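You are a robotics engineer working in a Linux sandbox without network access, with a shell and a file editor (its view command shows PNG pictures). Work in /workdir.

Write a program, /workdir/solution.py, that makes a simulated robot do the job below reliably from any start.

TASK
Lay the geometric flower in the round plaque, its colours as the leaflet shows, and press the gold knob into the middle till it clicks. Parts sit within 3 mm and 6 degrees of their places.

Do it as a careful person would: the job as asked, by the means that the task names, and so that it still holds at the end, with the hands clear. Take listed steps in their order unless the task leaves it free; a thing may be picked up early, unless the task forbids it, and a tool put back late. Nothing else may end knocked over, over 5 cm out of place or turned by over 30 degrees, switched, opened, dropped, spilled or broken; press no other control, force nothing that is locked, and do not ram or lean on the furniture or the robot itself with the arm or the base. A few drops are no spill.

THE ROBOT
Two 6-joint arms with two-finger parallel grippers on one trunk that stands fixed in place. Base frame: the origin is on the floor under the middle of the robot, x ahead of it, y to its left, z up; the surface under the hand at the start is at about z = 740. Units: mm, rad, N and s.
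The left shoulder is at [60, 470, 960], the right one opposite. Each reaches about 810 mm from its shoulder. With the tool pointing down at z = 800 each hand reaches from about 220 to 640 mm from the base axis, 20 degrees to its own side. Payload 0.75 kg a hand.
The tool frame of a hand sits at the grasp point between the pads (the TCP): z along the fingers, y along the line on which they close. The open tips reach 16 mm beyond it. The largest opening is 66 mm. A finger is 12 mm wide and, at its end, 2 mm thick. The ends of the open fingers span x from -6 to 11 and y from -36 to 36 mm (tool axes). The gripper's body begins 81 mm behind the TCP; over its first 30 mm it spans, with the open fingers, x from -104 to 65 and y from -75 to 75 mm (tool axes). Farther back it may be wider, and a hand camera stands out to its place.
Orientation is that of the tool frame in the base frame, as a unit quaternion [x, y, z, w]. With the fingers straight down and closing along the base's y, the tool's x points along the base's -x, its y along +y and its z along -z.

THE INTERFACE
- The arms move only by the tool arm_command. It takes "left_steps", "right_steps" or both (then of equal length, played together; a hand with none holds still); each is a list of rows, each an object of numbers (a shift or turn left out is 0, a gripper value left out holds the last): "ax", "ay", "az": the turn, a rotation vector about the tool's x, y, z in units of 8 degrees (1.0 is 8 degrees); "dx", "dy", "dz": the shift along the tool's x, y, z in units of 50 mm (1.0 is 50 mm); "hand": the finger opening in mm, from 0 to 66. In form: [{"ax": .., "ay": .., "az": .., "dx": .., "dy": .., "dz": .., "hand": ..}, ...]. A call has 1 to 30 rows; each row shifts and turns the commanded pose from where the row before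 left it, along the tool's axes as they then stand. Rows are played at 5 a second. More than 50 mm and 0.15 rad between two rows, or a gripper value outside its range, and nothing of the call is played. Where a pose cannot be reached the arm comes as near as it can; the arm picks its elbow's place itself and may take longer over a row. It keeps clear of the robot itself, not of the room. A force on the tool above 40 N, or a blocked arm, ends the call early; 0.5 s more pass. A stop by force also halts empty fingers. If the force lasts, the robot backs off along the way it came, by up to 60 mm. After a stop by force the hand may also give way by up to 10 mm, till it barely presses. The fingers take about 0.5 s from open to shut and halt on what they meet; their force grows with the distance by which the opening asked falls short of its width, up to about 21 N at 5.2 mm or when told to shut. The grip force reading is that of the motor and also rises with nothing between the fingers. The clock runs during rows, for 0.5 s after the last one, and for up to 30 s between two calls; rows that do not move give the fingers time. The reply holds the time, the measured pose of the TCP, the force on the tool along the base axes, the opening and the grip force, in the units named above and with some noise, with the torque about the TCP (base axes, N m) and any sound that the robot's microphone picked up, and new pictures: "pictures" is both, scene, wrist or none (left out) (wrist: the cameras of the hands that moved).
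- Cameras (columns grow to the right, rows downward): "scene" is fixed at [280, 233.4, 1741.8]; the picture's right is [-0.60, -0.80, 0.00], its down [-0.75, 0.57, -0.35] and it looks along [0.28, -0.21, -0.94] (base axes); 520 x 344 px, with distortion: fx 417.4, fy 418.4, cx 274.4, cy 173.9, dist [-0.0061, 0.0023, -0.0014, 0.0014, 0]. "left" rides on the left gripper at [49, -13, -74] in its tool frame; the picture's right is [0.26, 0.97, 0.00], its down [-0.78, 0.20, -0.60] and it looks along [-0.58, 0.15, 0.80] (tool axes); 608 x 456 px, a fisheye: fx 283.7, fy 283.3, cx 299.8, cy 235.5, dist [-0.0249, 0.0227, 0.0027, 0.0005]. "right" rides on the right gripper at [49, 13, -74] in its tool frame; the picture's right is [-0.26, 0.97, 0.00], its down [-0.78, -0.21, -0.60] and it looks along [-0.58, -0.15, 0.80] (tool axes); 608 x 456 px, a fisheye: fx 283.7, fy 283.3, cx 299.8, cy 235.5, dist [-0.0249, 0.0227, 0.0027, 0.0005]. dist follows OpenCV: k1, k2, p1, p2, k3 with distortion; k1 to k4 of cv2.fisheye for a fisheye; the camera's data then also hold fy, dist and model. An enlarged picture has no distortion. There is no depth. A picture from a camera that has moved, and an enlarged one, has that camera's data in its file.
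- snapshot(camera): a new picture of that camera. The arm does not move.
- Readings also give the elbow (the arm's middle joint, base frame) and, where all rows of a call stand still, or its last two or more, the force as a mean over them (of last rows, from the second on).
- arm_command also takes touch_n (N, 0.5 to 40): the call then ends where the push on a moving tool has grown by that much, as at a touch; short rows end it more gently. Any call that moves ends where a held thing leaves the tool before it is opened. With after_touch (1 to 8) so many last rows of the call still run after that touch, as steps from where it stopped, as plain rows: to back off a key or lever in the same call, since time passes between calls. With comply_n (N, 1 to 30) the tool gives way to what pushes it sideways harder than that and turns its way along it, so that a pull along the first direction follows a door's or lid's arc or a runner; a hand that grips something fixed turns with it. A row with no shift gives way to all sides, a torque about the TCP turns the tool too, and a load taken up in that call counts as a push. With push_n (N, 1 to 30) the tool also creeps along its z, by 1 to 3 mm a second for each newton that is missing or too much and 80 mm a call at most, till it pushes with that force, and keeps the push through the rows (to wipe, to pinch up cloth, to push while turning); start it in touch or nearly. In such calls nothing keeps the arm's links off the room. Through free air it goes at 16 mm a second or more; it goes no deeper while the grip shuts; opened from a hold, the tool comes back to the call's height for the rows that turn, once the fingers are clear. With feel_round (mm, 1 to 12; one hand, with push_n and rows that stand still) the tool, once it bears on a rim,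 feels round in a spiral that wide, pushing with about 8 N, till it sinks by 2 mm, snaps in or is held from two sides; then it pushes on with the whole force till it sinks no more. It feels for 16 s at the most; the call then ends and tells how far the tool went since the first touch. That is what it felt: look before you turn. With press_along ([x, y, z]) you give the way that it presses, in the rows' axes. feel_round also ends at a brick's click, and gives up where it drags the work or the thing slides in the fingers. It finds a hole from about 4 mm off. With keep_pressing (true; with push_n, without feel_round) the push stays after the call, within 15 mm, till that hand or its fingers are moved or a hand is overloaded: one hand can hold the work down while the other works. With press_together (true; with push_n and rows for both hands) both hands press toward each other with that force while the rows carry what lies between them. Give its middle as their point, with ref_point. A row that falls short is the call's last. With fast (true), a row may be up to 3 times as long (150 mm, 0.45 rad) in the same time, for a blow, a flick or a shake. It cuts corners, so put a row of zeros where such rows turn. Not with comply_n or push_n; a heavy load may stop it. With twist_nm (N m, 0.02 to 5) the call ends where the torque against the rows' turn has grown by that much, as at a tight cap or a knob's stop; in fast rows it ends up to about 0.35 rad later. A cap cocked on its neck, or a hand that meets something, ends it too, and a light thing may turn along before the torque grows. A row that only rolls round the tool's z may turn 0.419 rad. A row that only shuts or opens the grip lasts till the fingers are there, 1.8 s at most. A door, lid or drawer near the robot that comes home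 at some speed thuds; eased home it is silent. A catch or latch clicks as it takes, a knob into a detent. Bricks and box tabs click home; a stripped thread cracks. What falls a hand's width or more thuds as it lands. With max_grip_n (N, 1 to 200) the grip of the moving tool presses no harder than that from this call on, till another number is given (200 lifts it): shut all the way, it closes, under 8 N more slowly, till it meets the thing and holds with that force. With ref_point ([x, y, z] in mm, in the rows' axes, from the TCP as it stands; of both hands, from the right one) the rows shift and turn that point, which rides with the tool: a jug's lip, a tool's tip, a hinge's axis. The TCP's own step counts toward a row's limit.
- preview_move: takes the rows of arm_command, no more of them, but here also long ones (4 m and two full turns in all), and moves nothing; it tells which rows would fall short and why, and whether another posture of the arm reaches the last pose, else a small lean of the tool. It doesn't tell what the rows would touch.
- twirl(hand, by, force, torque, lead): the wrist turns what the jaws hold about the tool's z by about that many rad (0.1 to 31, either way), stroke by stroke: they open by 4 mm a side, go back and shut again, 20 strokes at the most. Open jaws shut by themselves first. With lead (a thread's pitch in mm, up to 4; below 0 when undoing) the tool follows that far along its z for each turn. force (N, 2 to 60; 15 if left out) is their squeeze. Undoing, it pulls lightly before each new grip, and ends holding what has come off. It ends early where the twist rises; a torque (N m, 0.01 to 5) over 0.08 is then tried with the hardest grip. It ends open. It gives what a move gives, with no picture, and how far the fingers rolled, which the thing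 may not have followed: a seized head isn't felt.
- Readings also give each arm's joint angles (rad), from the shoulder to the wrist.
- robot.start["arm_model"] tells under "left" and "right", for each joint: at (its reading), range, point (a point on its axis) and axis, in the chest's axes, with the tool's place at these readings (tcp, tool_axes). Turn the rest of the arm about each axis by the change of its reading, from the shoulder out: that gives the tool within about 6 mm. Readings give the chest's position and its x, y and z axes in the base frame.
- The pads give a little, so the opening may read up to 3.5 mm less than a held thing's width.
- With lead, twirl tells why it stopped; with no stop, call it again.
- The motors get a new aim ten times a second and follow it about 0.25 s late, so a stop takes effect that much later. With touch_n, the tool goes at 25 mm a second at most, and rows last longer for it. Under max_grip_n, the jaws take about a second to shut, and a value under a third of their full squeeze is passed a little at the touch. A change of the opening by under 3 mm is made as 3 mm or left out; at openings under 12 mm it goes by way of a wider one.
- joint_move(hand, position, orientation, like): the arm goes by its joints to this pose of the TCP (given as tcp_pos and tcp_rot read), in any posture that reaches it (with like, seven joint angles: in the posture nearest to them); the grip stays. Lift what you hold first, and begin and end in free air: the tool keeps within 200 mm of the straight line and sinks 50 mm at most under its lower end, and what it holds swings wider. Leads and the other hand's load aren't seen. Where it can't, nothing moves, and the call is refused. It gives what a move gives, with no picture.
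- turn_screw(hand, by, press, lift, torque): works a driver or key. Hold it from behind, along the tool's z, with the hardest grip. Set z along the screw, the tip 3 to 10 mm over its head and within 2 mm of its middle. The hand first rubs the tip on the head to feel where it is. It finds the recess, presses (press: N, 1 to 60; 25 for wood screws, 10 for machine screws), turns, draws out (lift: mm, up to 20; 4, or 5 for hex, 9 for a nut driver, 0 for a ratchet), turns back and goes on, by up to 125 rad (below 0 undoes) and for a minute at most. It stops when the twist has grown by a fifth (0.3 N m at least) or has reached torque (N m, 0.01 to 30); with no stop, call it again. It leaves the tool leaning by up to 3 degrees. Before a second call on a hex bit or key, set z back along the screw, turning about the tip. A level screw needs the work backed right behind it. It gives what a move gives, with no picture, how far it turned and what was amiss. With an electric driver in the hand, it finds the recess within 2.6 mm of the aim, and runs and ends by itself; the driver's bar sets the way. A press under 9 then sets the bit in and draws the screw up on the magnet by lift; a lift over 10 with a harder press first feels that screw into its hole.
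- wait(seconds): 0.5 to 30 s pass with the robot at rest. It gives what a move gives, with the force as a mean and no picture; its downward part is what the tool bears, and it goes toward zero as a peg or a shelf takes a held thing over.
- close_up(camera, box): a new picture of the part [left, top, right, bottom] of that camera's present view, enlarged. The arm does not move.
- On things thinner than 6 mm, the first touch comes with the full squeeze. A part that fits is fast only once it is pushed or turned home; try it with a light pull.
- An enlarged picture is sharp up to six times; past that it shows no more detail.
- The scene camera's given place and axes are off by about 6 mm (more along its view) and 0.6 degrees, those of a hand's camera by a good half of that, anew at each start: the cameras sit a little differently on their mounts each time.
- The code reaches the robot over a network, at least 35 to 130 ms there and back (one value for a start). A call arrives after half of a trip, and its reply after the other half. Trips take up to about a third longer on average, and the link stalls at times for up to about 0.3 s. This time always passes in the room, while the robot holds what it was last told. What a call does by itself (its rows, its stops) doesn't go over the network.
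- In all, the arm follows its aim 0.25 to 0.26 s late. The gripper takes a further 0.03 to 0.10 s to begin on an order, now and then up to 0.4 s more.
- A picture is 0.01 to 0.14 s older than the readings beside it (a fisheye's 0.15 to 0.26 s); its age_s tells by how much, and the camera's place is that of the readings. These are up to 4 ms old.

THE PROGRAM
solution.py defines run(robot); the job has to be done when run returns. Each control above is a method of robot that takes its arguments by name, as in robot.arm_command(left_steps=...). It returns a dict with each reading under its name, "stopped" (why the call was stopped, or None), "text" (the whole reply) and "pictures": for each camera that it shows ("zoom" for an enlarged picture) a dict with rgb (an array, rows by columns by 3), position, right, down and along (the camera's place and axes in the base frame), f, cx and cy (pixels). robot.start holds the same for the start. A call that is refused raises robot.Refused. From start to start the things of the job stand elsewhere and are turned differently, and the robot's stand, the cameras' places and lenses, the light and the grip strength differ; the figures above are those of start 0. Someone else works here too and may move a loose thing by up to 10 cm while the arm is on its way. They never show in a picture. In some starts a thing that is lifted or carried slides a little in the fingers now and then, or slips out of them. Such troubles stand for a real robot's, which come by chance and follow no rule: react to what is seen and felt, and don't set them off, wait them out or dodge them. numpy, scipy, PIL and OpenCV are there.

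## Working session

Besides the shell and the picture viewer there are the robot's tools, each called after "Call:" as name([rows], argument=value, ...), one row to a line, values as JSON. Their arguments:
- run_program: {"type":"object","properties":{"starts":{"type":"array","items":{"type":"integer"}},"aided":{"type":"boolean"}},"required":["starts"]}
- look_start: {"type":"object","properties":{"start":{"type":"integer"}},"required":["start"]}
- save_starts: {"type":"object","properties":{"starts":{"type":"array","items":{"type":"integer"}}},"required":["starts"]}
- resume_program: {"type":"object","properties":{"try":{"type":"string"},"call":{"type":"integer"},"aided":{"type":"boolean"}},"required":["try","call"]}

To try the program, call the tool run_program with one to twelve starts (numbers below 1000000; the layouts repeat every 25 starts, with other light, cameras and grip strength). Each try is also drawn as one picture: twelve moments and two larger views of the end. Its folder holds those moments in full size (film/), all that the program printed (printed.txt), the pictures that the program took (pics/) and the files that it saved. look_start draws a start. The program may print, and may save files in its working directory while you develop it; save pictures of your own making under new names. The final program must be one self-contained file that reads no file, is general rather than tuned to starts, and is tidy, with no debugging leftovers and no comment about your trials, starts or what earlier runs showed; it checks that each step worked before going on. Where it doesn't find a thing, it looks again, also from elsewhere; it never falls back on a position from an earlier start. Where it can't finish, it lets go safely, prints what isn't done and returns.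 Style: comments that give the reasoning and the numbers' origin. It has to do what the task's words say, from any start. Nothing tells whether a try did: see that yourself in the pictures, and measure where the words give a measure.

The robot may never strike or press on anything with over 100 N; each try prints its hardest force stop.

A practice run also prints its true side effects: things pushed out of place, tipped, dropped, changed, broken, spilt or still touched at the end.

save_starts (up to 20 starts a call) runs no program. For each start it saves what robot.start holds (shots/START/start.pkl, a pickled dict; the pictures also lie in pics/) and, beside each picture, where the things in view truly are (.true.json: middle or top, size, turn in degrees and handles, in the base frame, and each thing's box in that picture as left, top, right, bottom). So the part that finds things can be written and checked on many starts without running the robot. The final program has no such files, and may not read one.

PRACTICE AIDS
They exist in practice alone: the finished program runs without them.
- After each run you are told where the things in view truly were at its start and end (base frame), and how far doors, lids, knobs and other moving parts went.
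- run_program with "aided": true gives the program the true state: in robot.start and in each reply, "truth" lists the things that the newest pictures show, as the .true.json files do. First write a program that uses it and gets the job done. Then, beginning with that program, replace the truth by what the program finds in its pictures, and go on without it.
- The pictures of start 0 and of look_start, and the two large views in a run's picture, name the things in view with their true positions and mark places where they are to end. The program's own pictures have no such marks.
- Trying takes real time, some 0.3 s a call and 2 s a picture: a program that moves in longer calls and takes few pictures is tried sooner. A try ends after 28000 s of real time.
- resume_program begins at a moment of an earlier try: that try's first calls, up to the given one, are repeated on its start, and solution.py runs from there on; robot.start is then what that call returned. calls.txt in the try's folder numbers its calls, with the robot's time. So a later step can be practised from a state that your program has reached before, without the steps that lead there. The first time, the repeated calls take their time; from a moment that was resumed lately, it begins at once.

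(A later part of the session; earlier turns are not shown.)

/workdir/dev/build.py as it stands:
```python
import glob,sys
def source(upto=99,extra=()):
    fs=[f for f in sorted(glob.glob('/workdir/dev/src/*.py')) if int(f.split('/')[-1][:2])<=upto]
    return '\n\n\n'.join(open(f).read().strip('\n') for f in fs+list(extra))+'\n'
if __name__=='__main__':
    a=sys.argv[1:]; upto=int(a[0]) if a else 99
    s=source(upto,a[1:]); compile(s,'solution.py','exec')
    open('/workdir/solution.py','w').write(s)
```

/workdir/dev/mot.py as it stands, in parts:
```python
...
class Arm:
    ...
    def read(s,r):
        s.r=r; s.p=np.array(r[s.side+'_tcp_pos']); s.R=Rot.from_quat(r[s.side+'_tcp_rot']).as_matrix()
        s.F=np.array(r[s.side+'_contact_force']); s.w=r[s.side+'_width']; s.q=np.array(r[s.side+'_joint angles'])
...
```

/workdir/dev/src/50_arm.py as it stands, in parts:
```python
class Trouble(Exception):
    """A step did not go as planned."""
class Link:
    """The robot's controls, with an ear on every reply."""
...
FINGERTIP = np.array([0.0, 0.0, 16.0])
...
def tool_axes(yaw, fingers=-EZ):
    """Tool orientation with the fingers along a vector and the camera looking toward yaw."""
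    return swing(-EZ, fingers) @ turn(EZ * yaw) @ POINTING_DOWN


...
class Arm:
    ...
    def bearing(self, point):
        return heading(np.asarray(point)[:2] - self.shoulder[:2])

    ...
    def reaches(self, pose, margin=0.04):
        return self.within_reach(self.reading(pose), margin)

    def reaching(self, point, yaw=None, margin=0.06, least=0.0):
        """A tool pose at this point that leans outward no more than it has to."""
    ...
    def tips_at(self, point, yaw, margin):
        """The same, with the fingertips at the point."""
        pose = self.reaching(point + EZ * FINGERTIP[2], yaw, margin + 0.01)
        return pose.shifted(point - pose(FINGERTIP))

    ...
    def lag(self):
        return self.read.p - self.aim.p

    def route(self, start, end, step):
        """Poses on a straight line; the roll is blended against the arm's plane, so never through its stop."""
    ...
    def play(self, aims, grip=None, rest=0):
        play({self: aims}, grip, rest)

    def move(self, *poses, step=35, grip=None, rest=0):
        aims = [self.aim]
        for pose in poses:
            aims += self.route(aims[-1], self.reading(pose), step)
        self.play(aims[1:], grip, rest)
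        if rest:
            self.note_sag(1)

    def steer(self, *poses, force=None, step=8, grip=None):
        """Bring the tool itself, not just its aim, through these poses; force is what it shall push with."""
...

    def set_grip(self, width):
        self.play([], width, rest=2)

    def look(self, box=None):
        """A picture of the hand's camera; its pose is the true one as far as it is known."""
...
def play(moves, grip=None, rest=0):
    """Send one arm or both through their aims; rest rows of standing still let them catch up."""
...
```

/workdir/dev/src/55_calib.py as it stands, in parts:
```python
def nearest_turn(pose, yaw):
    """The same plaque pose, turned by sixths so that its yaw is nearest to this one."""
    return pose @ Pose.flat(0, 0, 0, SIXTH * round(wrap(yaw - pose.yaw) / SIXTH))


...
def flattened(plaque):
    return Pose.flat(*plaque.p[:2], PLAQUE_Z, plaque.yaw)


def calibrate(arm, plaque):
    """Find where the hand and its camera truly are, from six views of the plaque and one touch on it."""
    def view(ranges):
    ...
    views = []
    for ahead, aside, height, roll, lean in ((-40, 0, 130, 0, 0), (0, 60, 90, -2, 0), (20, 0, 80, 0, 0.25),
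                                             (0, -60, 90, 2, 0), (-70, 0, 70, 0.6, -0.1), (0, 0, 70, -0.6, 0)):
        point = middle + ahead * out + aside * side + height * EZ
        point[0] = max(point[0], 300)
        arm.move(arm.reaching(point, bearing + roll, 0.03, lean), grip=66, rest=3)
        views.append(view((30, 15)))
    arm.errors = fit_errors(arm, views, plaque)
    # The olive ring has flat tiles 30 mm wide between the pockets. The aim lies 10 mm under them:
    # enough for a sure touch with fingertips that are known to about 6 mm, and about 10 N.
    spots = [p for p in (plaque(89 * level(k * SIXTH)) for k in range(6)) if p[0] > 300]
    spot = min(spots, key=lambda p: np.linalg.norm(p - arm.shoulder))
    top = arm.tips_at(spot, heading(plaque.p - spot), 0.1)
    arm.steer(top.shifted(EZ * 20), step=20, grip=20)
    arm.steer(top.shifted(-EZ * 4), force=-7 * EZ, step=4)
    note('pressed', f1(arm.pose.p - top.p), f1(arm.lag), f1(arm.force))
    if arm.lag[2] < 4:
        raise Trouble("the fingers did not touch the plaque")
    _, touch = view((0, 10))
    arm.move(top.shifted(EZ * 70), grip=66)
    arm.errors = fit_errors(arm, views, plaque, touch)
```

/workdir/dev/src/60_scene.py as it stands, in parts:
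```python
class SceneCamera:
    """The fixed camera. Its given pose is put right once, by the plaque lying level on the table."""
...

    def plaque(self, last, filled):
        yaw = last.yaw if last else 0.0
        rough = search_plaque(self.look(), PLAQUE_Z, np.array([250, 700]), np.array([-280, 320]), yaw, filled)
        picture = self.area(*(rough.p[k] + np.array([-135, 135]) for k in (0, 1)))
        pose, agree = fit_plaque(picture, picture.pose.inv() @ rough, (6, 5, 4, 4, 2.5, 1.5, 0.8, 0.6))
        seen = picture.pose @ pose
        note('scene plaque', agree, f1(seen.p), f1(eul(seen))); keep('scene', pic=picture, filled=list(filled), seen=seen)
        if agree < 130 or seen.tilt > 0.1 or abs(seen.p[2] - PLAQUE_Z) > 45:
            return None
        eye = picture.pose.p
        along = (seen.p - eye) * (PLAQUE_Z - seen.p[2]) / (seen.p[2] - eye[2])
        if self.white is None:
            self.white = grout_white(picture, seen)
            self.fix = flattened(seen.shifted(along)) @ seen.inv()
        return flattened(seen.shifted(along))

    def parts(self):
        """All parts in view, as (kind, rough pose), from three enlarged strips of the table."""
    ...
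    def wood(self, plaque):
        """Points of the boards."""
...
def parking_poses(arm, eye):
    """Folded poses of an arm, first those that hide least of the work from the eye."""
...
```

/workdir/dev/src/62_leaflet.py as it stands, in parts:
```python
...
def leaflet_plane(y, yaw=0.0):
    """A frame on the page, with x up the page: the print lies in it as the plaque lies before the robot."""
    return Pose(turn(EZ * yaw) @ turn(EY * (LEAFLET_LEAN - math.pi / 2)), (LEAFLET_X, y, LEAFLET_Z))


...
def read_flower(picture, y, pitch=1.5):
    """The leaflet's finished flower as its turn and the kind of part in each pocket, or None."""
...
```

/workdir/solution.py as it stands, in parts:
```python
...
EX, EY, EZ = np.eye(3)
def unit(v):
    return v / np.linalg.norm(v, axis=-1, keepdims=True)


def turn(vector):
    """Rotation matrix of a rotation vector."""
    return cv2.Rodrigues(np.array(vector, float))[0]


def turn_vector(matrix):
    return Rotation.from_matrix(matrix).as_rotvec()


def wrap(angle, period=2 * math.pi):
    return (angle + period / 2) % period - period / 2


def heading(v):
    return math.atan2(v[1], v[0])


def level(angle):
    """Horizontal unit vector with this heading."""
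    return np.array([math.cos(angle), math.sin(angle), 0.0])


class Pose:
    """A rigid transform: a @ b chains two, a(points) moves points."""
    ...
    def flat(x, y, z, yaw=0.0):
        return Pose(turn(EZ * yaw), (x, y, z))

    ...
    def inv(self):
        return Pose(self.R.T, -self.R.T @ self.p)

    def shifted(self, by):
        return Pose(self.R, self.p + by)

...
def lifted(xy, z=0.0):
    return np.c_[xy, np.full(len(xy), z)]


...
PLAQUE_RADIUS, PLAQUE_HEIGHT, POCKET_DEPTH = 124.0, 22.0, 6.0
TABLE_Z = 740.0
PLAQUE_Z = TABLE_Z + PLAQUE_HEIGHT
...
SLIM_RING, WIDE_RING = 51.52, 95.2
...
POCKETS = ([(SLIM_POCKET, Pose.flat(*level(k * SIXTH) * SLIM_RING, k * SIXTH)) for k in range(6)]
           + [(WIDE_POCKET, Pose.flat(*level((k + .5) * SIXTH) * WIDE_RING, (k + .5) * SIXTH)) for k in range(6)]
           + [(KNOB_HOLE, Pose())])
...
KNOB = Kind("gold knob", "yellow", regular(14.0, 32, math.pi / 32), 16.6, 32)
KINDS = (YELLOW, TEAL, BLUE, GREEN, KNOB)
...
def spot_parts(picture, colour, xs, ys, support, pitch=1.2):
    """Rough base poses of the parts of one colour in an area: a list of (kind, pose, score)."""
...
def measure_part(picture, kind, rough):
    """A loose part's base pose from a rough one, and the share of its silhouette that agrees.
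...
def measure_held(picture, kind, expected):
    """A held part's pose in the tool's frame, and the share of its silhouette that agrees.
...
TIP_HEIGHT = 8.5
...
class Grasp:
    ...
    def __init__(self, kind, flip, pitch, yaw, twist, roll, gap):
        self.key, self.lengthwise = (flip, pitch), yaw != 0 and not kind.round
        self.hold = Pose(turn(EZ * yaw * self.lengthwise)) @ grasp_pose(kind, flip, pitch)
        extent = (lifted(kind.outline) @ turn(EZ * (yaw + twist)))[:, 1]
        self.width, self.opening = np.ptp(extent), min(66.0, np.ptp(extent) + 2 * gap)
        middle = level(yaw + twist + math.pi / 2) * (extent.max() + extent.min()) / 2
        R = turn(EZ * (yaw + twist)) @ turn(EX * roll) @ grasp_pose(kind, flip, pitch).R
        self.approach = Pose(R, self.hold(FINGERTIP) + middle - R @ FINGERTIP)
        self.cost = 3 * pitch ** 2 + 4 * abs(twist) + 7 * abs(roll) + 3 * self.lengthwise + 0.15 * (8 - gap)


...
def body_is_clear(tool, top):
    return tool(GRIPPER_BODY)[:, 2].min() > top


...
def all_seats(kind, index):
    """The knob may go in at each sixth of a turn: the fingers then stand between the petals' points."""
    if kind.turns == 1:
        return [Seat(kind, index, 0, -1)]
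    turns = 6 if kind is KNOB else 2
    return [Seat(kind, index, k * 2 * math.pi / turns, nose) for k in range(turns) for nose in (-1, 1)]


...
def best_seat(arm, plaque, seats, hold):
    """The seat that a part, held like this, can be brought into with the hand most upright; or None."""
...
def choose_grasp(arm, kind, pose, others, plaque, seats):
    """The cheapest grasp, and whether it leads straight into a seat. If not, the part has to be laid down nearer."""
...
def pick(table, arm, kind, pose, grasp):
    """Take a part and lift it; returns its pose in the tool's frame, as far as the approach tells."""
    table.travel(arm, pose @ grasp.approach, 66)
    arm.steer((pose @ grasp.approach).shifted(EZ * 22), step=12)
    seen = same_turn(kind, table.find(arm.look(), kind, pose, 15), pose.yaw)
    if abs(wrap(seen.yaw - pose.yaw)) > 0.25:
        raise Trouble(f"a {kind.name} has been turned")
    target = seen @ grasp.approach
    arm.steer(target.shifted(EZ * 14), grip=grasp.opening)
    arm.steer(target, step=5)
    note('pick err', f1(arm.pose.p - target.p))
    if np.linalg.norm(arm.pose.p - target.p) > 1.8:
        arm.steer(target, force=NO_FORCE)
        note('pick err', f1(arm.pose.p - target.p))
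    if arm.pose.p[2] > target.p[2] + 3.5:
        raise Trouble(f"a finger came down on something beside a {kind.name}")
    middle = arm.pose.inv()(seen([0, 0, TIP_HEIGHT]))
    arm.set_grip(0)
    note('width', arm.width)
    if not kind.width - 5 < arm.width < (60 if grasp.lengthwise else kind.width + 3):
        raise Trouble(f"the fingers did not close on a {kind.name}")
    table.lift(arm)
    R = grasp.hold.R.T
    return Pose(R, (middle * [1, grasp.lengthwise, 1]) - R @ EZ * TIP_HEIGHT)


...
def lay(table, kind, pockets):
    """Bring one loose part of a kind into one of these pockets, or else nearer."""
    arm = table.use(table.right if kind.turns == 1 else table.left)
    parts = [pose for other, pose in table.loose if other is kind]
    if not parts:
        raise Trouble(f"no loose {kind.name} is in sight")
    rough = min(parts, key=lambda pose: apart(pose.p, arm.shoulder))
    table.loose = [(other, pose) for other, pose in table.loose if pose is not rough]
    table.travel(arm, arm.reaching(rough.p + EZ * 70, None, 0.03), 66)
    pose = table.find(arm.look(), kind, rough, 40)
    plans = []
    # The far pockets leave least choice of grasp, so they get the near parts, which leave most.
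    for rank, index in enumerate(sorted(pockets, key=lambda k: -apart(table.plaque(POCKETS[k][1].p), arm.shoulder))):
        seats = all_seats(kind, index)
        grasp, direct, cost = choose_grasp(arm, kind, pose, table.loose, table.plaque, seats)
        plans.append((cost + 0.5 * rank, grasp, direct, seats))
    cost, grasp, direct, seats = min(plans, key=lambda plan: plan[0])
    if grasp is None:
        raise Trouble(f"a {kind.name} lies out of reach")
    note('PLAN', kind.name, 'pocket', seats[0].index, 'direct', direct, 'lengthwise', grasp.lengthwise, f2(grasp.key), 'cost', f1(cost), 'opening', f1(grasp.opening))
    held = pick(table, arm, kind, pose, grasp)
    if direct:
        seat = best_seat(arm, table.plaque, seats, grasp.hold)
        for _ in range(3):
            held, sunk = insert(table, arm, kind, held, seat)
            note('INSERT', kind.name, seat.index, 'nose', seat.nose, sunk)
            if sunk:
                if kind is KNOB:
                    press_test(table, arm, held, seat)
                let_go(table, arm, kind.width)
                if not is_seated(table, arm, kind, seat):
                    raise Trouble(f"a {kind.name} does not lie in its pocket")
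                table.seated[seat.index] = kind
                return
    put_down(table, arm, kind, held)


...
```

```bash
cd /workdir/dev; cat > ed.py <<'E'
def sub(f, a, b):
    p='/workdir/dev/src/'+f; s=open(p).read(); assert s.count(a)==1,(f,s.count(a),a); open(p,'w').write(s.replace(a,b))
E
python3 - <<'E'
from ed import sub
sub('50_arm.py','''    def set_grip(self, width):''','''    def feel_down(self, most):
        """After a move downward, go on down till the hand stops following; False if it met nothing.

        The arm gives by 1 mm for 2.3 N, so steps of 4 mm end with a push of 6 to 15 N.
        """
        for _ in range(math.ceil(most / 4)):
            height = self.read.p[2]
            self.play([self.aim.shifted(-4 * EZ)], rest=3)
            note('feel', f1(height - self.read.p[2]), f1(self.force))
            if height - self.read.p[2] < 1.5:
                return True
        return False

    def set_grip(self, width):''')
sub('55_calib.py','''    # The olive ring has flat tiles 30 mm wide between the pockets. The aim lies 10 mm under them:
    # enough for a sure touch with fingertips that are known to about 6 mm, and about 10 N.
''','''    # The views leave the fingertips' height open by about 7 mm, as the camera's mount is not exact.
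    # They are set down on the olive ring, which has flat tiles 30 mm wide between the pockets.
''')
sub('55_calib.py','''    arm.steer(top.shifted(EZ * 20), step=20, grip=20)
    arm.steer(top.shifted(-EZ * 4), force=-7 * EZ, step=4)
    note('pressed', f1(arm.pose.p - top.p), f1(arm.lag), f1(arm.force))
    if arm.lag[2] < 4:
        raise Trouble("the fingers did not touch the plaque")
    _, touch = view((0, 10))
''','''    arm.steer(top.shifted(EZ * 35), top.shifted(EZ * 10), step=15, grip=20)
    if not arm.feel_down(28):
        raise Trouble("the fingers did not touch the plaque")
    note('pressed', f1(arm.pose.p - top.p), f1(arm.lag), f1(arm.force))
    _, touch = view((0, 10))
''')
sub('60_scene.py','''    def plaque(self, last, filled):
        yaw = last.yaw if last else 0.0
''','''    def plaque(self, yaw, filled):
        """The plaque's pose, with a yaw near this one, and an enlarged picture of it; or None."""
''')
sub('60_scene.py','''        return flattened(seen.shifted(along))
''','''            picture.white = self.white
        # In the picture handed on, the plaque lies exactly at the pose that is reported.
        plaque = flattened(seen.shifted(along))
        picture.pose = plaque @ pose.inv()
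        return plaque, picture
''')
E
cat > src/70_job.py <<'E'
CARRY_Z = PLAQUE_Z + 38
CLOSE_VIEW = [170, 70, 430, 330]
NO_FORCE = np.zeros(3)


def raised(pose, z):
    """A tool pose moved straight up or down so that its fingertips are at this height."""
    return pose.shifted(EZ * (z - pose(FINGERTIP)[2]))


def apart(a, b):
    return np.linalg.norm(a[:2] - b[:2])


def same_turn(kind, pose, yaw):
    """The same part, with its frame turned by its symmetry to lie nearest to this yaw."""
    off = wrap(yaw - pose.yaw)
    return pose @ Pose.flat(0, 0, 0, off if kind.round else off - wrap(off, 2 * math.pi / kind.turns))


def lies_in(picture, kind, place):
    """Whether the picture shows this kind of part down in the pocket with this pose.

    A part that rests on the pocket's rim has a corner 6 mm too high or farther aside than that;
    the fit of one that is in stays within 3 mm at every corner.
    """
    pose, share = measure_part(picture, kind.sunk, place)
    off = same_turn(kind, place.inv() @ pose, 0)
    worst = np.linalg.norm(off(kind.sunk.top) - kind.sunk.top, axis=1).max()
    note('seated', kind.name, f1(off.p), f1(eul(off)), f2(share), 'worst', f1(worst))
    keep('seated', pic=picture, name=kind.name, place=place)
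    return share > 0.5 and worst < 4


class Table:
    """The arms, the cameras, and what is known of the things on the table."""

    def __init__(self, robot):
        self.link = Link(robot)
        self.arms = self.left, self.right = Arm(self.link, "left"), Arm(self.link, "right")
        self.scene = SceneCamera(self.link)
        self.parked = {}  # arm: which of its parking poses it is in
        self.plaque = self.home = self.goal = None  # where the plaque is, was found, and is worked on
        self.pattern = []  # the kind of part that belongs in each pocket
        self.seated, self.clicked = set(), False
        self.loose, self.wood = [], np.zeros((0, 2))
        self.missed = []  # places where a part was looked for in vain
        self.stale = True

    def pocket(self, index):
        return self.plaque @ POCKETS[index][1]

    def open_pockets(self, kind):
        return [k for k, wanted in enumerate(self.pattern) if wanted is kind and k not in self.seated]

    def lift(self, arm):
        if arm.pose(FINGERTIP)[2] < CARRY_Z - 4:
            arm.steer(raised(arm.pose, CARRY_Z), step=12)

    def let_go(self, arm):
        """Take the load off the arm, so that it doesn't spring aside, open a little, and rise."""
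        if arm.pose(FINGERTIP)[2] < CARRY_Z - 4:
            arm.steer(arm.pose, force=NO_FORCE)
        if arm.width > 5:
            arm.set_grip(min(66, arm.width + 7))
        arm.load = None
        self.lift(arm)

    def park(self, arm, choice=0):
        if self.parked.get(arm) == choice:
            return
        self.lift(arm)
        home = parking_poses(arm, self.scene.whole.pose.p)[choice]
        # Never lower than the start on the way: beside the table there may be furniture.
        arm.play(arm.route(arm.aim, home.shifted(EZ * max(0, arm.aim.p[2] - home.p[2])), 45) + [home], grip=66, rest=2)
        self.parked[arm] = choice

    def unpark(self, arm):
        if self.parked.pop(arm, None) is not None:
            point = np.array([380, 0.6 * arm.shoulder[1], 940])
            arm.move(Pose(tool_axes(arm.bearing(point)), point), step=45, rest=2)

    def use(self, arm):
        """Clear the way for this arm."""
        self.park(self.right if arm is self.left else self.left)
        self.unpark(arm)
        return arm

    def travel(self, arm, pose, grip=None):
        """Over everything on the table to a point above this pose."""
        self.lift(arm)
        arm.steer(raised(pose, max(pose(FINGERTIP)[2], CARRY_Z)), step=35, grip=grip)

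    def lookouts(self, arms):
        """Pictures from high above the table by the hands' cameras, for what the scene camera misses."""
        for arm in arms:
            for x, y in ((340, 110), (430, 330), (330, 290)):
                self.use(arm).move(arm.reaching(np.array([x, y * np.sign(arm.shoulder[1]), 950]), 0.0), grip=66, rest=3)
                yield arm.look()

    def survey(self):
        """Fold the arms away and find the plaque and the parts."""
        for choice in range(4):
            for arm in self.arms:
                self.park(arm, choice)
            found = self.scene.plaque(self.plaque.yaw if self.plaque else 0.0, self.seated)
            if found:
                break
        else:
            raise Trouble("the plaque is not in sight")
        self.plaque, picture = found
        self.seated = {k for k in self.seated
                       if lies_in(picture, self.pattern[k], self.pocket(k)) or self.clicked and self.pattern[k] is KNOB}
        self.wood, self.loose = self.scene.wood(self.plaque), []
        self.add_loose(self.scene.parts())
        self.stale = False

    def add_loose(self, parts):
        for kind, pose in parts:
            if (all(apart(pose.p, self.pocket(k).p) > 12 for k in self.seated)
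                    and all(apart(pose.p, other.p) > 24 for _, other in self.loose)):
                self.loose.append((kind, pose))

    def support(self, point):
        """Height of what a loose part lies on, to within 6 mm."""
        return PLAQUE_Z - 2 if apart(point, self.plaque.p) < PLAQUE_RADIUS else TABLE_Z + 5

    def find(self, picture, kind, rough, reach):
        """The pose of a part within reach of a rough one, as a hand's camera sees it."""
        xs, ys = (rough.p[k] + np.array([-reach - 40, reach + 40]) for k in (0, 1))
        spotted = [pose for other, pose, _ in spot_parts(picture, kind.colour, xs, ys, self.support(rough.p)) if other is kind]
        best, most = None, 0.6 if kind.round else 0.72
        for pose in [rough] + sorted(spotted, key=lambda pose: apart(pose.p, rough.p)):
            # A fit that began far off may stop half way; a second one from there ends it.
            for _ in range(2):
                if most < 0.87 and apart(pose.p, rough.p) < reach:
                    pose, share = measure_part(picture, kind, pose)
                    note('find', kind.name, f1(pose.p), f1(eul(pose)), f2(share))
                    if share > most and all(apart(pose.p, self.pocket(k).p) > 12 for k in self.seated):
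                        best, most = pose, share
        keep('find', pic=picture, name=kind.name, rough=rough, best=best, share=most)
        if best is None:
            self.missed.append(rough.p)
            raise Trouble(f"a {kind.name} is not where it was seen")
        return best

    def see_plaque(self, picture):
        plaque = see_plaque(picture, self.plaque, (0, 25), self.seated)
        if plaque is None:
            keep('noplaque', pic=picture, plaque=self.plaque, seated=list(self.seated))
            raise Trouble("the plaque is not where it was seen")
        self.plaque = flattened(plaque)
        return plaque

    def check_pocket(self, picture, index):
        """Count a pocket as done if a hand's picture shows its part in it."""
        if lies_in(picture, self.pattern[index], self.see_plaque(picture) @ POCKETS[index][1]):
            self.seated.add(index)
        return index in self.seated
E
cat > src/75_slide.py <<'E'
def segment_distances(points, a, b):
    s = np.clip((points - a) @ (b - a) / ((b - a) @ (b - a) + 1e-9), 0, 1)
    return np.linalg.norm(points - a - s[:, None] * (b - a), axis=1)


def arm_for(table, kind):
    """The arm on whose side most loose parts of a kind lie."""
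    return table.left if sum(pose.p[1] for other, pose in table.loose if other is kind) > 0 else table.right


def working_place(table):
    """Where the plaque should lie for the arms to reach all pockets, with a free way there."""
    obstacles = np.vstack([table.wood] + [pose(lifted(kind.outline))[:, :2] for kind, pose in table.loose])
    rings = [(arm_for(table, kind), WIDE_RING if kind.turns == 1 else SLIM_RING + 20) for kind in KINDS]

    def cost(goal):
        gap = segment_distances(obstacles, table.plaque.p[:2], goal).min(initial=999) - PLAQUE_RADIUS
        return max(apart(goal, arm.shoulder) + ring for arm, ring in rings) + 2 * max(0, 14 - gap)

    goal = min((np.array([x, y], float) for x in range(362, 400, 6) for y in range(-60, 70, 5)), key=cost)
    return Pose.flat(*goal, PLAQUE_Z, table.plaque.yaw)


def pushing_pose(arm, tips):
    """The hand's narrow camera side faces the other hand."""
    return arm.tips_at(tips, np.sign(arm.shoulder[1]) * math.pi / 2, 0.07)


def set_fingers(table, spots, depth):
    """Lower each hand's closed fingertips this deep at its spot, given in the plaque's frame."""
    plaque = table.plaque
    for arm, spot in zip(table.arms, spots):
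        table.unpark(arm)
        table.travel(arm, pushing_pose(arm, plaque(spot) + EZ * 50), grip=66)
    for arm, spot in zip(table.arms, spots):
        arm.steer(pushing_pose(arm, plaque(spot) + EZ * 28))
        seen = table.see_plaque(arm.look())
        if apart(seen.p, plaque.p) > 20:
            raise Trouble("the plaque has been moved")
        rim = pushing_pose(arm, seen(spot))
        arm.steer(rim.shifted(EZ * 16), grip=0)
        arm.steer(rim.shifted(-EZ * depth), force=-3 * EZ if depth == POCKET_DEPTH else None, step=5)
        note('fingers', f1(arm.pose.p - rim.p), f1(arm.lag), f1(math.degrees(math.pi - arm.pose.tilt)))
        if arm.pose.p[2] > rim.p[2] - 3:
            raise Trouble("the fingers came down on the plaque's top")


def slide(table, goal, resting):
    """Move the plaque to a goal with both hands' fingertips, against its friction of about 15 N.

    One arm alone is too soft across its plane for that; two brace each other. They still trail by
    centimetres, so each stroke adds what is missing. Fingers resting in pockets are kept down.
    """
    arms = table.arms

    def tips():
        return np.array([arm.pose(FINGERTIP) for arm in arms])

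    starts = tips()
    ways = (goal @ table.plaque.inv())(starts) - starts
    ways += 9 * unit(ways)  # the room between the fingers and what they push on
    length = np.linalg.norm(ways, axis=1).max()
    leans = [pushing_pose(arm, start).R for arm, start in zip(arms, starts)]
    for _ in range(int(length / 15) + 6):
        now = tips()
        done = ((now - starts) * ways).sum() / (ways * ways).sum() * length
        note('slide', f1(done), f1(now), [(f1(a.lag), f1(a.force)) for a in arms])
        if done > length - 3 or max(np.linalg.norm(arm.lag) for arm in arms) > 55 or (now - starts)[:, 2].max() > 5.5:
            break
        wanted = starts + ways * min(1, (done + 22) / length)
        # The plaque fixes the distance between the hands, so they are moved as one rigid body.
        spin = wrap(heading(wanted[0] - wanted[1]) - heading(now[0] - now[1]))
        strokes = (wanted - now).mean(0) + 0.5 * spin * np.cross(EZ, now - now.mean(0))
        strokes[:, 2] = np.minimum(0, (wanted - now)[:, 2] + 1.5) if resting else (wanted - now)[:, 2]
        moves = {}
        for k, arm in enumerate(arms):
            lean = pushing_pose(arm, wanted[k]).R
            change, leans[k] = turn_vector(lean @ leans[k].T), lean
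            moves[arm] = [Pose(turn(s * change) @ arm.aim.R, arm.aim(FINGERTIP) + s * strokes[k]) @ Pose(p=-FINGERTIP)
                          for s in (1 / 3, 2 / 3, 1)]
        play(moves, rest=2)
    # The load is taken off before the fingers rise, or they would spring forward.
    play({arm: arm.route(arm.aim, arm.read.shifted(-3 * unit(way)), 15) for arm, way in zip(arms, ways)}, rest=2)
    play({arm: [arm.aim.shifted(EZ * z) for z in (15, 30, 45, 60)] for arm in arms})


def draw_in(table):
    """Draw the plaque to its working place by two empty outer pockets. True once it is there."""
    plaque = table.plaque
    if table.goal is None:
        table.home, table.goal = plaque, working_place(table)
    spots = [POCKETS[k][1]([8, 0, 0]) for k in range(6, 12) if k not in table.seated]
    pairs = [(a, b) for a in spots for b in spots if (plaque(a) - plaque(b))[1] > 150]
    note('DRAW', f1(plaque.p), f1(math.degrees(plaque.yaw)), 'goal', f1(table.goal.p), f1(math.degrees(table.goal.yaw)))
    if not pairs or apart(plaque.p, table.goal.p) < 25 and abs(wrap(plaque.yaw - table.goal.yaw)) < 0.25:
        return True
    pair = min(pairs, key=lambda pair: sum(apart(plaque(spot), arm.shoulder) for spot, arm in zip(pair, table.arms)))
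    try:
        set_fingers(table, pair, POCKET_DEPTH)
    except Trouble:
        if plaque is table.home:
            table.goal = None  # it has not been drawn yet, so its place is wherever it is found next
        raise
    slide(table, table.goal, True)
    table.stale = True
    return False


def push_back(table):
    """Push the plaque back to where it was found. True once it is there."""
    travel = table.home.p - table.plaque.p
    note('BACK', f1(table.plaque.p), f1(math.degrees(table.plaque.yaw)), 'home', f1(table.home.p), f1(math.degrees(table.home.yaw)))
    if np.linalg.norm(travel) < 25:
        return True
    # At 50 degrees to each side the fingers cradle the disc, and each arm pushes along its stiff plane.
    behind = math.pi + np.clip(heading(travel), -0.45, 0.45) - table.plaque.yaw
    set_fingers(table, [(PLAQUE_RADIUS + 14) * level(behind + side) for side in (-0.87, 0.87)], 11)
    slide(table, table.plaque.shifted(travel + 18 * unit(travel)), False)
    table.stale = True
    return False
E
cat > src/80_lay.py <<'E'
def pick(table, arm, kind, pose, grasp):
    """Take a part and lift it; the arm's load then tells how it sits, as far as the approach does."""
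    table.travel(arm, pose @ grasp.approach, 66)
    arm.steer((pose @ grasp.approach).shifted(EZ * 22), step=12)
    seen = same_turn(kind, table.find(arm.look(), kind, pose, 15), pose.yaw)
    target = seen @ grasp.approach
    if abs(wrap(seen.yaw - pose.yaw)) > 0.25:
        raise Trouble(f"a {kind.name} has been turned")
    if not arm.reaches(target, 0.015):
        # Only a changed tilt can cause this, and the tilt is the least certain part of the pose.
        target = Pose(pose.R, seen.p) @ grasp.approach
    arm.steer(target.shifted(EZ * 14), grip=grasp.opening)
    arm.steer(target, step=5)
    note('pick err', f1(arm.pose.p - target.p))
    if np.linalg.norm(arm.pose.p - target.p) > 1.8:
        arm.steer(target, force=NO_FORCE)
        note('pick err', f1(arm.pose.p - target.p))
    if arm.pose.p[2] > target.p[2] + 3.5:
        raise Trouble(f"a finger came down on something beside a {kind.name}")
    middle = arm.pose.inv()(seen([0, 0, TIP_HEIGHT]))
    arm.set_grip(0)
    note('width', arm.width)
    if not kind.width - 5 < arm.width < (60 if grasp.lengthwise else kind.width + 3):
        raise Trouble(f"the fingers did not close on a {kind.name}")
    R = grasp.hold.R.T
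    arm.load = Load(kind, Pose(R, (middle * [1, grasp.lengthwise, 1]) - R @ EZ * TIP_HEIGHT), seen)
    table.lift(arm)


class Load:
    """A part in a hand: its pose in the tool's frame, and where it lay."""

    def __init__(self, kind, pose, origin):
        self.kind, self.pose, self.origin = kind, pose, origin


def is_holding(arm):
    return arm.load is not None and arm.width > arm.load.kind.width - 5


def see_load(arm):
    """Measure anew how the part sits: it may have slid."""
    load = arm.load
    if not is_holding(arm):
        raise Trouble(f"a {load.kind.name} slipped out of the fingers")
    picture = arm.look(CLOSE_VIEW)
    pose, share = measure_held(picture, load.kind, load.pose)
    note('held', f1(pose.p), f1((load.pose.inv() @ pose).p), f1(eul(load.pose.inv() @ pose)), f2(share))
    keep('held', pic=picture, name=load.kind.name, expected=load.pose, held=pose, share=share)
    if share > 0.5:
        load.pose = pose


def insert(table, arm, seat):
    """Bring the held part to the floor of its pocket. Returns whether it went in."""
    def tool(*stage):
        return plaque @ seat.pose(*stage) @ arm.load.pose.inv()

    def part():
        return (plaque @ seat.place).inv() @ arm.pose @ arm.load.pose

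    def point():
        return part()([seat.nose * seat.length, 0, 0]) - [seat.nose * seat.length, 0, 0]

    def hover(height, slack):
        for _ in range(4):
            note('hover', f1(point()), f1(eul(part())))
            if apart(arm.pose.p, tool(1, 1, -height).p) < slack:
                return True
            arm.steer(tool(1, 1, -height))
        return apart(arm.pose.p, tool(1, 1, -height).p) < slack + 0.7

    plaque = table.plaque
    table.travel(arm, tool(1, 1, -20))
    see_load(arm)
    plaque = table.see_plaque(arm.look())
    if not hover(18, 4):
        return False
    arm.steer(tool(1, 1, -4))
    see_load(arm)
    plaque = table.see_plaque(arm.look())
    if not hover(4, 1.3):
        return False
    ahead = (plaque @ seat.place).R[:, 0] * seat.nose
    arm.steer(tool(1, 1, min(3.5, seat.tilt * seat.length)), force=NO_FORCE, step=3)
    note('dip  ', f1(point()), f1(eul(part())), f1(arm.force))
    if point()[2] > -1.2:
        arm.steer(tool(1, 1, 3), force=-1.5 * EZ)
        note('dip  ', f1(point()), f1(eul(part())), f1(arm.force))
    arm.steer(tool(1, 0, 4), force=2.5 * ahead - 1.5 * EZ, step=2)
    note('ahead', f1(point()), f1(eul(part())), f1(arm.force))
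    for down in (3, 6):
        arm.steer(tool(0.75, 0, 5), tool(0.5, 0, POCKET_DEPTH), force=2.5 * ahead - down * EZ, step=2)
        note('half ', f1(point()), f1(part().p), f1(eul(part())), f1(arm.force))
        if apart(point(), NO_FORCE) > 3.5:
            return False
        if part().p[2] < -3:
            break
    arm.steer(tool(0.25, 0, POCKET_DEPTH), tool(0, 0, POCKET_DEPTH), force=ahead - 5 * EZ)
    note('level', f1(part().p), f1(eul(part())), f1(arm.force))
    return part().p[2] < -3.5


def free_spots(table, arm):
    """Bare places on the table near an arm: first those well off the plaque, which may have been moved."""
    spots = [np.array([x, y * np.sign(arm.shoulder[1]), TABLE_Z]) for x in range(280, 420, 25) for y in range(170, 440, 25)]
    spots = [spot for spot in spots
             if apart(spot, table.plaque.p) > PLAQUE_RADIUS + 60 and apart(spot, arm.shoulder) > 310
             and np.linalg.norm(table.wood - spot[:2], axis=1).min(initial=99) > 40
             and all(apart(spot, pose.p) > 75 for _, pose in table.loose)]
    return sorted(spots, key=lambda spot: (apart(spot, table.plaque.p) < PLAQUE_RADIUS + 130, apart(spot, arm.pose.p)))


def put_down(table, arm):
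    """Lay the held part where the arm can take it with an upright hand, or else where it lay."""
    load, arm.load = arm.load, None
    yaw = (arm.pose @ load.pose).yaw - arm.bearing(arm.pose.p)
    places = (Pose.flat(*spot, yaw + spin + arm.bearing(spot)) for spot in free_spots(table, arm) for spin in (0, -0.5, 0.5, -1, 1))
    hold = load.pose.inv()
    place = next((p for p in places if arm.reaches(p @ hold, 0.06) and body_is_clear(p @ hold, TABLE_Z + 20)), load.origin)
    note('PUT DOWN', f1(place.p))
    table.travel(arm, place @ hold)
    arm.steer((place @ hold).shifted(EZ * 8))
    arm.steer(place @ hold, force=-2 * EZ, step=4)
    table.let_go(arm)
    table.loose.append((load.kind, place))


def choose_part(table, kind):
    """Take a loose part off the list: one that lies on the plaque first, else the nearest to its arm."""
    def misses(pose):
        return sum(apart(pose.p, place) < 20 for place in table.missed)

    def candidates():
        return [pose for other, pose in table.loose if other is kind]

    if all(misses(pose) > 1 for pose in candidates()):
        for picture in table.lookouts(table.arms):
            spotted = spot_parts(picture, kind.colour, (215, 730), picture.pose.p[1] + np.array([-260, 260]), TABLE_Z + 5)
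            table.add_loose((other, pose) for other, pose, _ in spotted)
            if any(misses(pose) <= 1 for pose in candidates()):
                break
    if not candidates():
        raise Trouble(f"no loose {kind.name} is in sight")
    arm = table.hands[kind]
    rough = min(candidates(), key=lambda pose: (misses(pose), table.support(pose.p) < TABLE_Z + 10, apart(pose.p, arm.shoulder)))
    table.loose = [(other, pose) for other, pose in table.loose if pose is not rough]
    if rough.p[1] * np.sign(arm.shoulder[1]) < -170:
        arm = table.left if arm is table.right else table.right
    return arm, rough


def lay(table, kind):
    """Bring one loose part of a kind into one of its pockets, or else to a place where it can be held better."""
    arm, rough = choose_part(table, kind)
    pockets = sorted(table.open_pockets(kind), key=lambda k: -apart(table.pocket(k).p, arm.shoulder))
    table.travel(table.use(arm), arm.reaching(rough.p + EZ * 70, None, 0.03), 66)
    picture = arm.look()
    if any(apart(rough.p, table.pocket(k).p) < 15 and table.check_pocket(picture, k) for k in pockets):
        return
    pose = table.find(picture, kind, rough, 40)
    others = table.loose + [(table.pattern[k].sunk, table.pocket(k)) for k in table.seated]
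    plans = []
    # The far pockets leave least choice of grasp, so they get the near parts, which leave most.
    for rank, index in enumerate(pockets):
        seats = all_seats(kind, index)
        grasp, direct, cost = choose_grasp(arm, kind, pose, others, table.plaque, seats)
        covered = any(apart(other.p, table.pocket(index).p) < 35 for _, other in table.loose)
        plans.append((cost + 0.5 * rank + 9 * covered, grasp, direct, seats))
    cost, grasp, direct, seats = min(plans, key=lambda plan: plan[0])
    if grasp is None:
        table.missed.append(rough.p)
        raise Trouble(f"a {kind.name} lies out of reach")
    note('PLAN', kind.name, 'pocket', seats[0].index, 'direct', direct, 'lengthwise', grasp.lengthwise, f2(grasp.key), 'cost', f1(cost), 'opening', f1(grasp.opening))
    pick(table, arm, kind, pose, grasp)
    seat = best_seat(arm, table.plaque, seats, grasp.hold) if direct else None
    if not (seat and any(insert(table, arm, seat) for _ in range(3))):
        put_down(table, arm)
        return
    table.let_go(arm)
    arm.set_grip(66)
    if not table.check_pocket(arm.look(), seat.index):
        raise Trouble(f"a {kind.name} does not lie in its pocket")


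KNOB_TOP = 21.0 - POCKET_DEPTH


def press_knob(table):
    """Press on the seated knob with closed fingertips, harder and harder, till it clicks. True if it has."""
    if table.link.clicks > table.clicks_before_knob:
        table.clicked = True
        return True
    arm = table.use(min(table.arms, key=lambda arm: (arm in table.parked, apart(table.plaque.p, arm.shoulder))))
    table.travel(arm, arm.tips_at(table.plaque.p + EZ * 50, None, 0.1), 66)
    dome = arm.tips_at(table.see_plaque(arm.look())(EZ * KNOB_TOP), None, 0.1)
    arm.steer(dome.shifted(EZ * 12), grip=0)
    for _ in range(3):
        arm.steer(dome.shifted(EZ * 5))
        if apart(arm.pose.p, dome.p) < 1.5:
            break
    arm.steer(dome, force=-3 * EZ, step=3)
    note('dome', f1(arm.pose.p - dome.p), f1(arm.force))
    touch = arm.pose
    try:
        # The robot stops by itself at 40 N.
        for force in range(8, 44, 5):
            arm.steer(touch, force=-force * EZ)
            note('press', force, f1(arm.pose.p - dome.p), f1(arm.force), table.link.clicks)
            if table.link.clicks > table.clicks_before_knob or arm.pose.p[2] < touch.p[2] - 6:
                break
    finally:
        table.clicked = table.link.clicks > table.clicks_before_knob
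    table.let_go(arm)
    table.stale = True
    return table.clicked
E
cat > src/90_run.py <<'E'
def free_hands(table):
    """Lay down what a hand still holds, and bring the fingers clear of the work."""
    for arm in table.arms:
        if is_holding(arm):
            put_down(table, arm)
        elif arm not in table.parked:
            table.let_go(arm)


def persist(table, tries, step, *arguments):
    """Repeat a step till it says that it is done. After any trouble, free the hands and look afresh."""
    reason = "a step did not come to its end"
    for _ in range(tries):
        try:
            if table.stale:
                free_hands(table)
                table.survey()
            if step(table, *arguments):
                return
        except Trouble as trouble:
            print("Looking again:", trouble)
            note('TROUBLE', trouble)
            reason, table.stale = str(trouble), True
    raise Trouble(reason)


def read_leaflet(table):
    """Learn which colour belongs in which pocket. The plaque looks the same after a sixth of a turn."""
    def pictures():
        yield table.scene.look(leaflet_plane(y)(lifted(np.array([(-190, -340), (-190, 60), (60, 60), (60, -340)]))))
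        yield table.scene.look()
        yield from table.lookouts(table.arms)

    y = table.plaque.p[1]
    for picture in pictures():
        flower = read_flower(picture, y)
        if flower:
            yaw, table.pattern = flower
            table.plaque = nearest_turn(table.plaque, yaw)
            table.hands = {kind: arm_for(table, kind) for kind in KINDS}
            return True
    raise Trouble("the leaflet cannot be read")


def calibrate_arm(table, arm):
    calibrate(table.use(arm), table.plaque)
    return True


def lay_next(table, kinds):
    """Lay one more part, in the leaflet's order. True when none is left."""
    kind = next((kind for kind in kinds if table.open_pockets(kind)), None)
    if kind is None:
        return True
    if draw_in(table):
        if kind is KNOB and table.clicks_before_knob is None:
            table.clicks_before_knob = table.link.clicks
        lay(table, kind)
    return False


def make_flower(table):
    persist(table, 4, read_leaflet)
    for arm in table.arms:
        persist(table, 4, calibrate_arm, arm)
    table.stale = True
    persist(table, 32, lay_next, KINDS[:4])
    # Each look from above checks all pockets again; what has come out is laid anew.
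    table.stale = True
    persist(table, 10, lay_next, KINDS)
    persist(table, 4, press_knob)
    persist(table, 8, lay_next, KINDS)


def run(robot):
    robot = Spy(robot)
    table = Table(robot)
    try:
        make_flower(table)
    except Trouble as trouble:
        print("Giving up:", trouble)
    table.stale = True
    try:
        persist(table, 4, push_back if table.home else lambda table: True)
    except Trouble as trouble:
        print("The plaque could not be put back:", trouble)
    missing = [kind.name for kind in KINDS for _ in table.open_pockets(kind)]
    if not table.pattern or missing:
        print("Not laid:", ", ".join(missing) or "all parts")
    if not table.clicked:
        print("The knob has not clicked.")
    elif not missing:
        print("The flower is laid and the knob has clicked.")
E
python3 - <<'E'
from ed import sub
sub('70_job.py','''        self.seated, self.clicked = set(), False
''','''        self.hands = {}  # kind: the arm that lays it
        self.seated, self.clicked, self.clicks_before_knob = set(), False, None
''')
E
cat > dbg.py <<'E'
import pickle
LOG = []; NOTES = []; SPY = []
BUDGET = 1400
class Budget(BaseException): pass
def note(*a): NOTES.append(f'{SPY[0].n if SPY else 0} ' + ' '.join(map(str, a)))
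class Spy:
    def __init__(s, robot):
        SPY[:] = [s]; s.r = robot; s.start = robot.start; s.Refused = robot.Refused; s.n = 0; s.t = 0; s.truth = robot.start.get('truth')
    def __getattr__(s, name):
        f = getattr(s.r, name)
        def g(**kw):
            if s.n > BUDGET: raise Budget()
            r = f(**kw); s.n += 1; s.t = r.get('time_s', s.t)
            if s.n == 1: note('KEYS', [k for k in r if not k.startswith(('left', 'right'))])
            if r.get('truth'): s.truth = r['truth']
            if r.get('stopped'): print('   STOPPED', s.n, r['stopped'][:70]); note('STOPPED', r['stopped'])
            odd = [l for l in r['text'].split('\n') if not l.startswith(('left_', 'right_', 'time_s', 'chest', 'left joints', 'right joints', 'stopped', 'taken')) and 'it has an f' not in l and l.strip()]
            if odd and name != 'preview_move': note('TEXT', odd, [k for k in r if not k.startswith(('left', 'right'))])
            return r
        return g
def f1(v): return np.round(np.asarray(v, float), 1).tolist()
def f2(v): return np.round(np.asarray(v, float), 2).tolist()
def eul(P): return np.degrees(Rotation.from_matrix(P.R).as_euler('xyz'))
def plain(v):
    if isinstance(v, Pose): return ('Pose', v.R, v.p)
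    if isinstance(v, Picture): return ('Picture', {k: plain(x) for k, x in v.__dict__.items() if k in ('rgb','pose','focal','middle','fisheye','dist','read','tool','white')})
    if isinstance(v, (list, tuple)): return [plain(x) for x in v]
    if isinstance(v, dict): return {k: plain(x) for k, x in v.items()}
    return v
def keep(tag, **kw): LOG.append(dict(tag=tag, n=SPY[0].n if SPY else 0, **plain(kw)))
def dump(): pickle.dump(LOG, open('log.pkl', 'wb')); open('notes.txt', 'w').write('\n'.join(NOTES) + '\n')
_run = run
def run(robot):
    try: _run(Spy(robot))
    finally: print('calls', SPY[0].n, 't', SPY[0].t); dump()
E
sed -i '/robot = Spy(robot)$/d' src/90_run.py; python3 build.py 99 dbg.py; python3 -c "
import ast,builtins,sys
src=open('/workdir/solution.py').read(); t=ast.parse(src)
names={n.id for n in ast.walk(t) if isinstance(n,ast.Name) and isinstance(n.ctx,ast.Load)}
defs={n.id for n in ast.walk(t) if isinstance(n,ast.Name) and isinstance(n.ctx,ast.Store)}|{n.name for n in ast.walk(t) if isinstance(n,(ast.FunctionDef,ast.ClassDef,ast.ExceptHandler))}|{a.arg for n in ast.walk(t) if isinstance(n,ast.arguments) for a in n.args+[x for x in (n.vararg,n.kwarg) if x]}|{(a.asname or a.name) for n in ast.walk(t) if isinstance(n,(ast.Import,ast.ImportFrom)) for a in n.names}|set(dir(builtins))
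print(names-defs)"
```

```text
set()
```

```bash
cd /workdir/dev; python3 - <<'E'
from ed import sub
sub('75_slide.py','''    if not pairs or apart(plaque.p, table.goal.p) < 25 and abs(wrap(plaque.yaw - table.goal.yaw)) < 0.25:
        return True
''','''    there = apart(plaque.p, table.goal.p) < 25 and abs(wrap(plaque.yaw - table.goal.yaw)) < 0.25
    if there or not pairs or table.draws >= 6:
        return True
    table.draws += 1
''')
sub('70_job.py','''        self.stale = True

    def pocket''','''        self.draws, self.stale = 0, True

    def pocket''')
E
python3 build.py 99 dbg.py
```

```text
(no output)
```

Call:
run_program(starts=[4,10])

```text
start 4: the program ran to its end; ended at 1020 s after 626 calls; force stops 0; side effects: none; picture: runs/019_start4/film.png
truly, at the start (base frame, mm): round plaque middle [488.0, -53.0, 751.0], turned 1.0 degrees; yellow petal middle [478.0, 269.0, 754.0], turned 7.0 degrees; teal petal middle [478.0, 205.0, 754.0], turned -5.0 degrees; yellow petal middle [587.0, 310.0, 754.0], turned -110.0 degrees; teal petal middle [478.0, 141.0, 754.0], turned 3.0 degrees; yellow petal middle [569.0, 117.0, 754.0], turned -3.0 degrees; teal petal middle [551.0, 209.0, 754.0], turned -63.0 degrees; blue petal middle [503.0, -251.0, 754.0], turned 7.0 degrees; green petal middle [503.0, -315.0, 754.0], turned 175.0 degrees; blue petal middle [638.0, -247.0, 754.0], turned 44.0 degrees; green petal middle [670.0, -411.0, 753.0], turned 92.0 degrees; blue petal middle [581.0, -418.0, 754.0], turned -126.0 degrees; green petal middle [458.0, -404.0, 754.0], turned -71.0 degrees; gold knob middle [640.0, 108.0, 756.0], turned 145.0 degrees; wide petal board middle [548.0, -315.0, 743.0], turned -90.0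 degrees; slim petal board middle [548.0, 205.0, 743.0], turned -90.0 degrees
truly, at the end (base frame, mm): round plaque middle [395.0, -7.0, 751.0], turned 11.0 degrees; yellow petal middle [378.0, -56.0, 765.0], turned -110.0 degrees; teal petal middle [430.0, -47.0, 765.0], turned 131.0 degrees; yellow petal middle [446.0, 3.0, 765.0], turned -168.0 degrees; teal petal middle [344.0, -18.0, 765.0], turned 12.0 degrees; yellow petal middle [361.0, 33.0, 765.0], turned -48.0 degrees; teal petal middle [412.0, 43.0, 765.0], turned 72.0 degrees; blue petal middle [461.0, 50.0, 765.0], turned 41.0 degrees; green petal middle [477.0, -35.0, 765.0], turned -19.0 degrees; blue petal middle [412.0, -92.0, 765.0], turned -79.0 degrees; green petal middle [349.0, -430.0, 749.0], turned 135.0 degrees; blue petal middle [313.0, 21.0, 765.0], turned 161.0 degrees; green petal middle [378.0, 79.0, 765.0], turned 100.0 degrees; gold knob middle [637.0, 109.0, 756.0], turned 144.0 degrees; slim petal board middle [548.0, 209.0, 743.0], turned -92.0 degrees; wide petal board middle [548.0, -315.0, 743.0], turned -90.0 degrees
Looking again: a place is beyond the right arm's reach
Looking again: a place is beyond the right arm's reach
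Looking again: a place is beyond the right arm's reach
Looking again: a place is beyond the right arm's reach
Looking again: a place is beyond the right arm's reach
Looking again: a blue petal does not lie in its pocket
Looking again: a hand fell short of its way
Giving up: a hand fell short of its way
Looking again: a place is beyond the right arm's reach
Looking again: a place is beyond the right arm's reach
Looking again: a place is beyond the right arm's reach
Looking again: a place is beyond the right arm's reach
The plaque could not be put back: a place is beyond the right arm's reach
Not laid: yellow petal, yellow petal, yellow petal, teal petal, teal petal, teal petal, blue petal, blue petal, blue petal, green petal, green petal, green petal, gold knob
The knob has not clicked.
calls 626 t 1020.4

start 10: the program ran to its end; ended at 927 s after 605 calls; force stops 0; side effects: none; picture: runs/019_start10/film.png
truly, at the start (base frame, mm): round plaque middle [558.0, 45.0, 751.0], turned -93.0 degrees; yellow petal middle [477.0, 364.0, 754.0], turned 9.0 degrees; teal petal middle [478.0, 300.0, 754.0], turned -3.0 degrees; yellow petal middle [546.0, 363.0, 754.0], turned -100.0 degrees; teal petal middle [480.0, 236.0, 754.0], turned 5.0 degrees; yellow petal middle [626.0, 223.0, 754.0], turned 122.0 degrees; teal petal middle [564.0, 302.0, 754.0], turned 6.0 degrees; blue petal middle [503.0, -151.0, 754.0], turned 7.0 degrees; green petal middle [514.0, -284.0, 754.0], turned 175.0 degrees; blue petal middle [657.0, -173.0, 754.0], turned 111.0 degrees; green petal middle [436.0, -320.0, 753.0], turned -168.0 degrees; blue petal middle [629.0, -328.0, 752.0], turned 163.0 degrees; green petal middle [490.0, -207.0, 754.0],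 turned 170.0 degrees; gold knob middle [629.0, 314.0, 756.0], turned 175.0 degrees; wide petal board middle [548.0, -215.0, 743.0], turned -90.0 degrees; slim petal board middle [548.0, 301.0, 743.0], turned -88.0 degrees
truly, at the end (base frame, mm): round plaque middle [350.0, 15.0, 751.0], turned -93.0 degrees; yellow petal middle [348.0, -37.0, 765.0], turned -93.0 degrees; teal petal middle [393.0, -13.0, 765.0], turned -33.0 degrees; yellow petal middle [396.0, 38.0, 765.0], turned -153.0 degrees; teal petal middle [303.0, -9.0, 765.0], turned 27.0 degrees; yellow petal middle [306.0, 43.0, 765.0], turned -34.0 degrees; teal petal middle [354.0, 67.0, 764.0], turned -93.0 degrees; blue petal middle [398.0, 89.0, 765.0], turned 57.0 degrees; green petal middle [437.0, 10.0, 765.0], turned -3.0 degrees; blue petal middle [389.0, -62.0, 765.0], turned -63.0 degrees; green petal middle [310.0, 93.0, 765.0], turned 117.0 degrees; blue petal middle [263.0, 20.0, 765.0], turned 177.0 degrees; green petal middle [302.0, -59.0, 765.0], turned -123.0 degrees; gold knob middle [629.0, 314.0, 756.0], turned 175.0 degrees; wide petal board middle [548.0, -215.0, 743.0], turned -90.0 degrees; slim petal board middle [549.0, 301.0, 743.0], turned -88.0 degrees
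Looking again: a hand fell short of its way
Looking again: a hand fell short of its way
Looking again: a hand fell short of its way
Giving up: a step did not come to its end
Looking again: the plaque is not where it was seen
Looking again: the plaque is not where it was seen
Looking again: the plaque is not where it was seen
Looking again: the plaque is not where it was seen
The plaque could not be put back: the plaque is not where it was seen
Not laid: yellow petal, yellow petal, teal petal, teal petal, teal petal, blue petal, blue petal, blue petal, green petal, green petal, green petal, gold knob
The knob has not clicked.
calls 605 t 926.5
```

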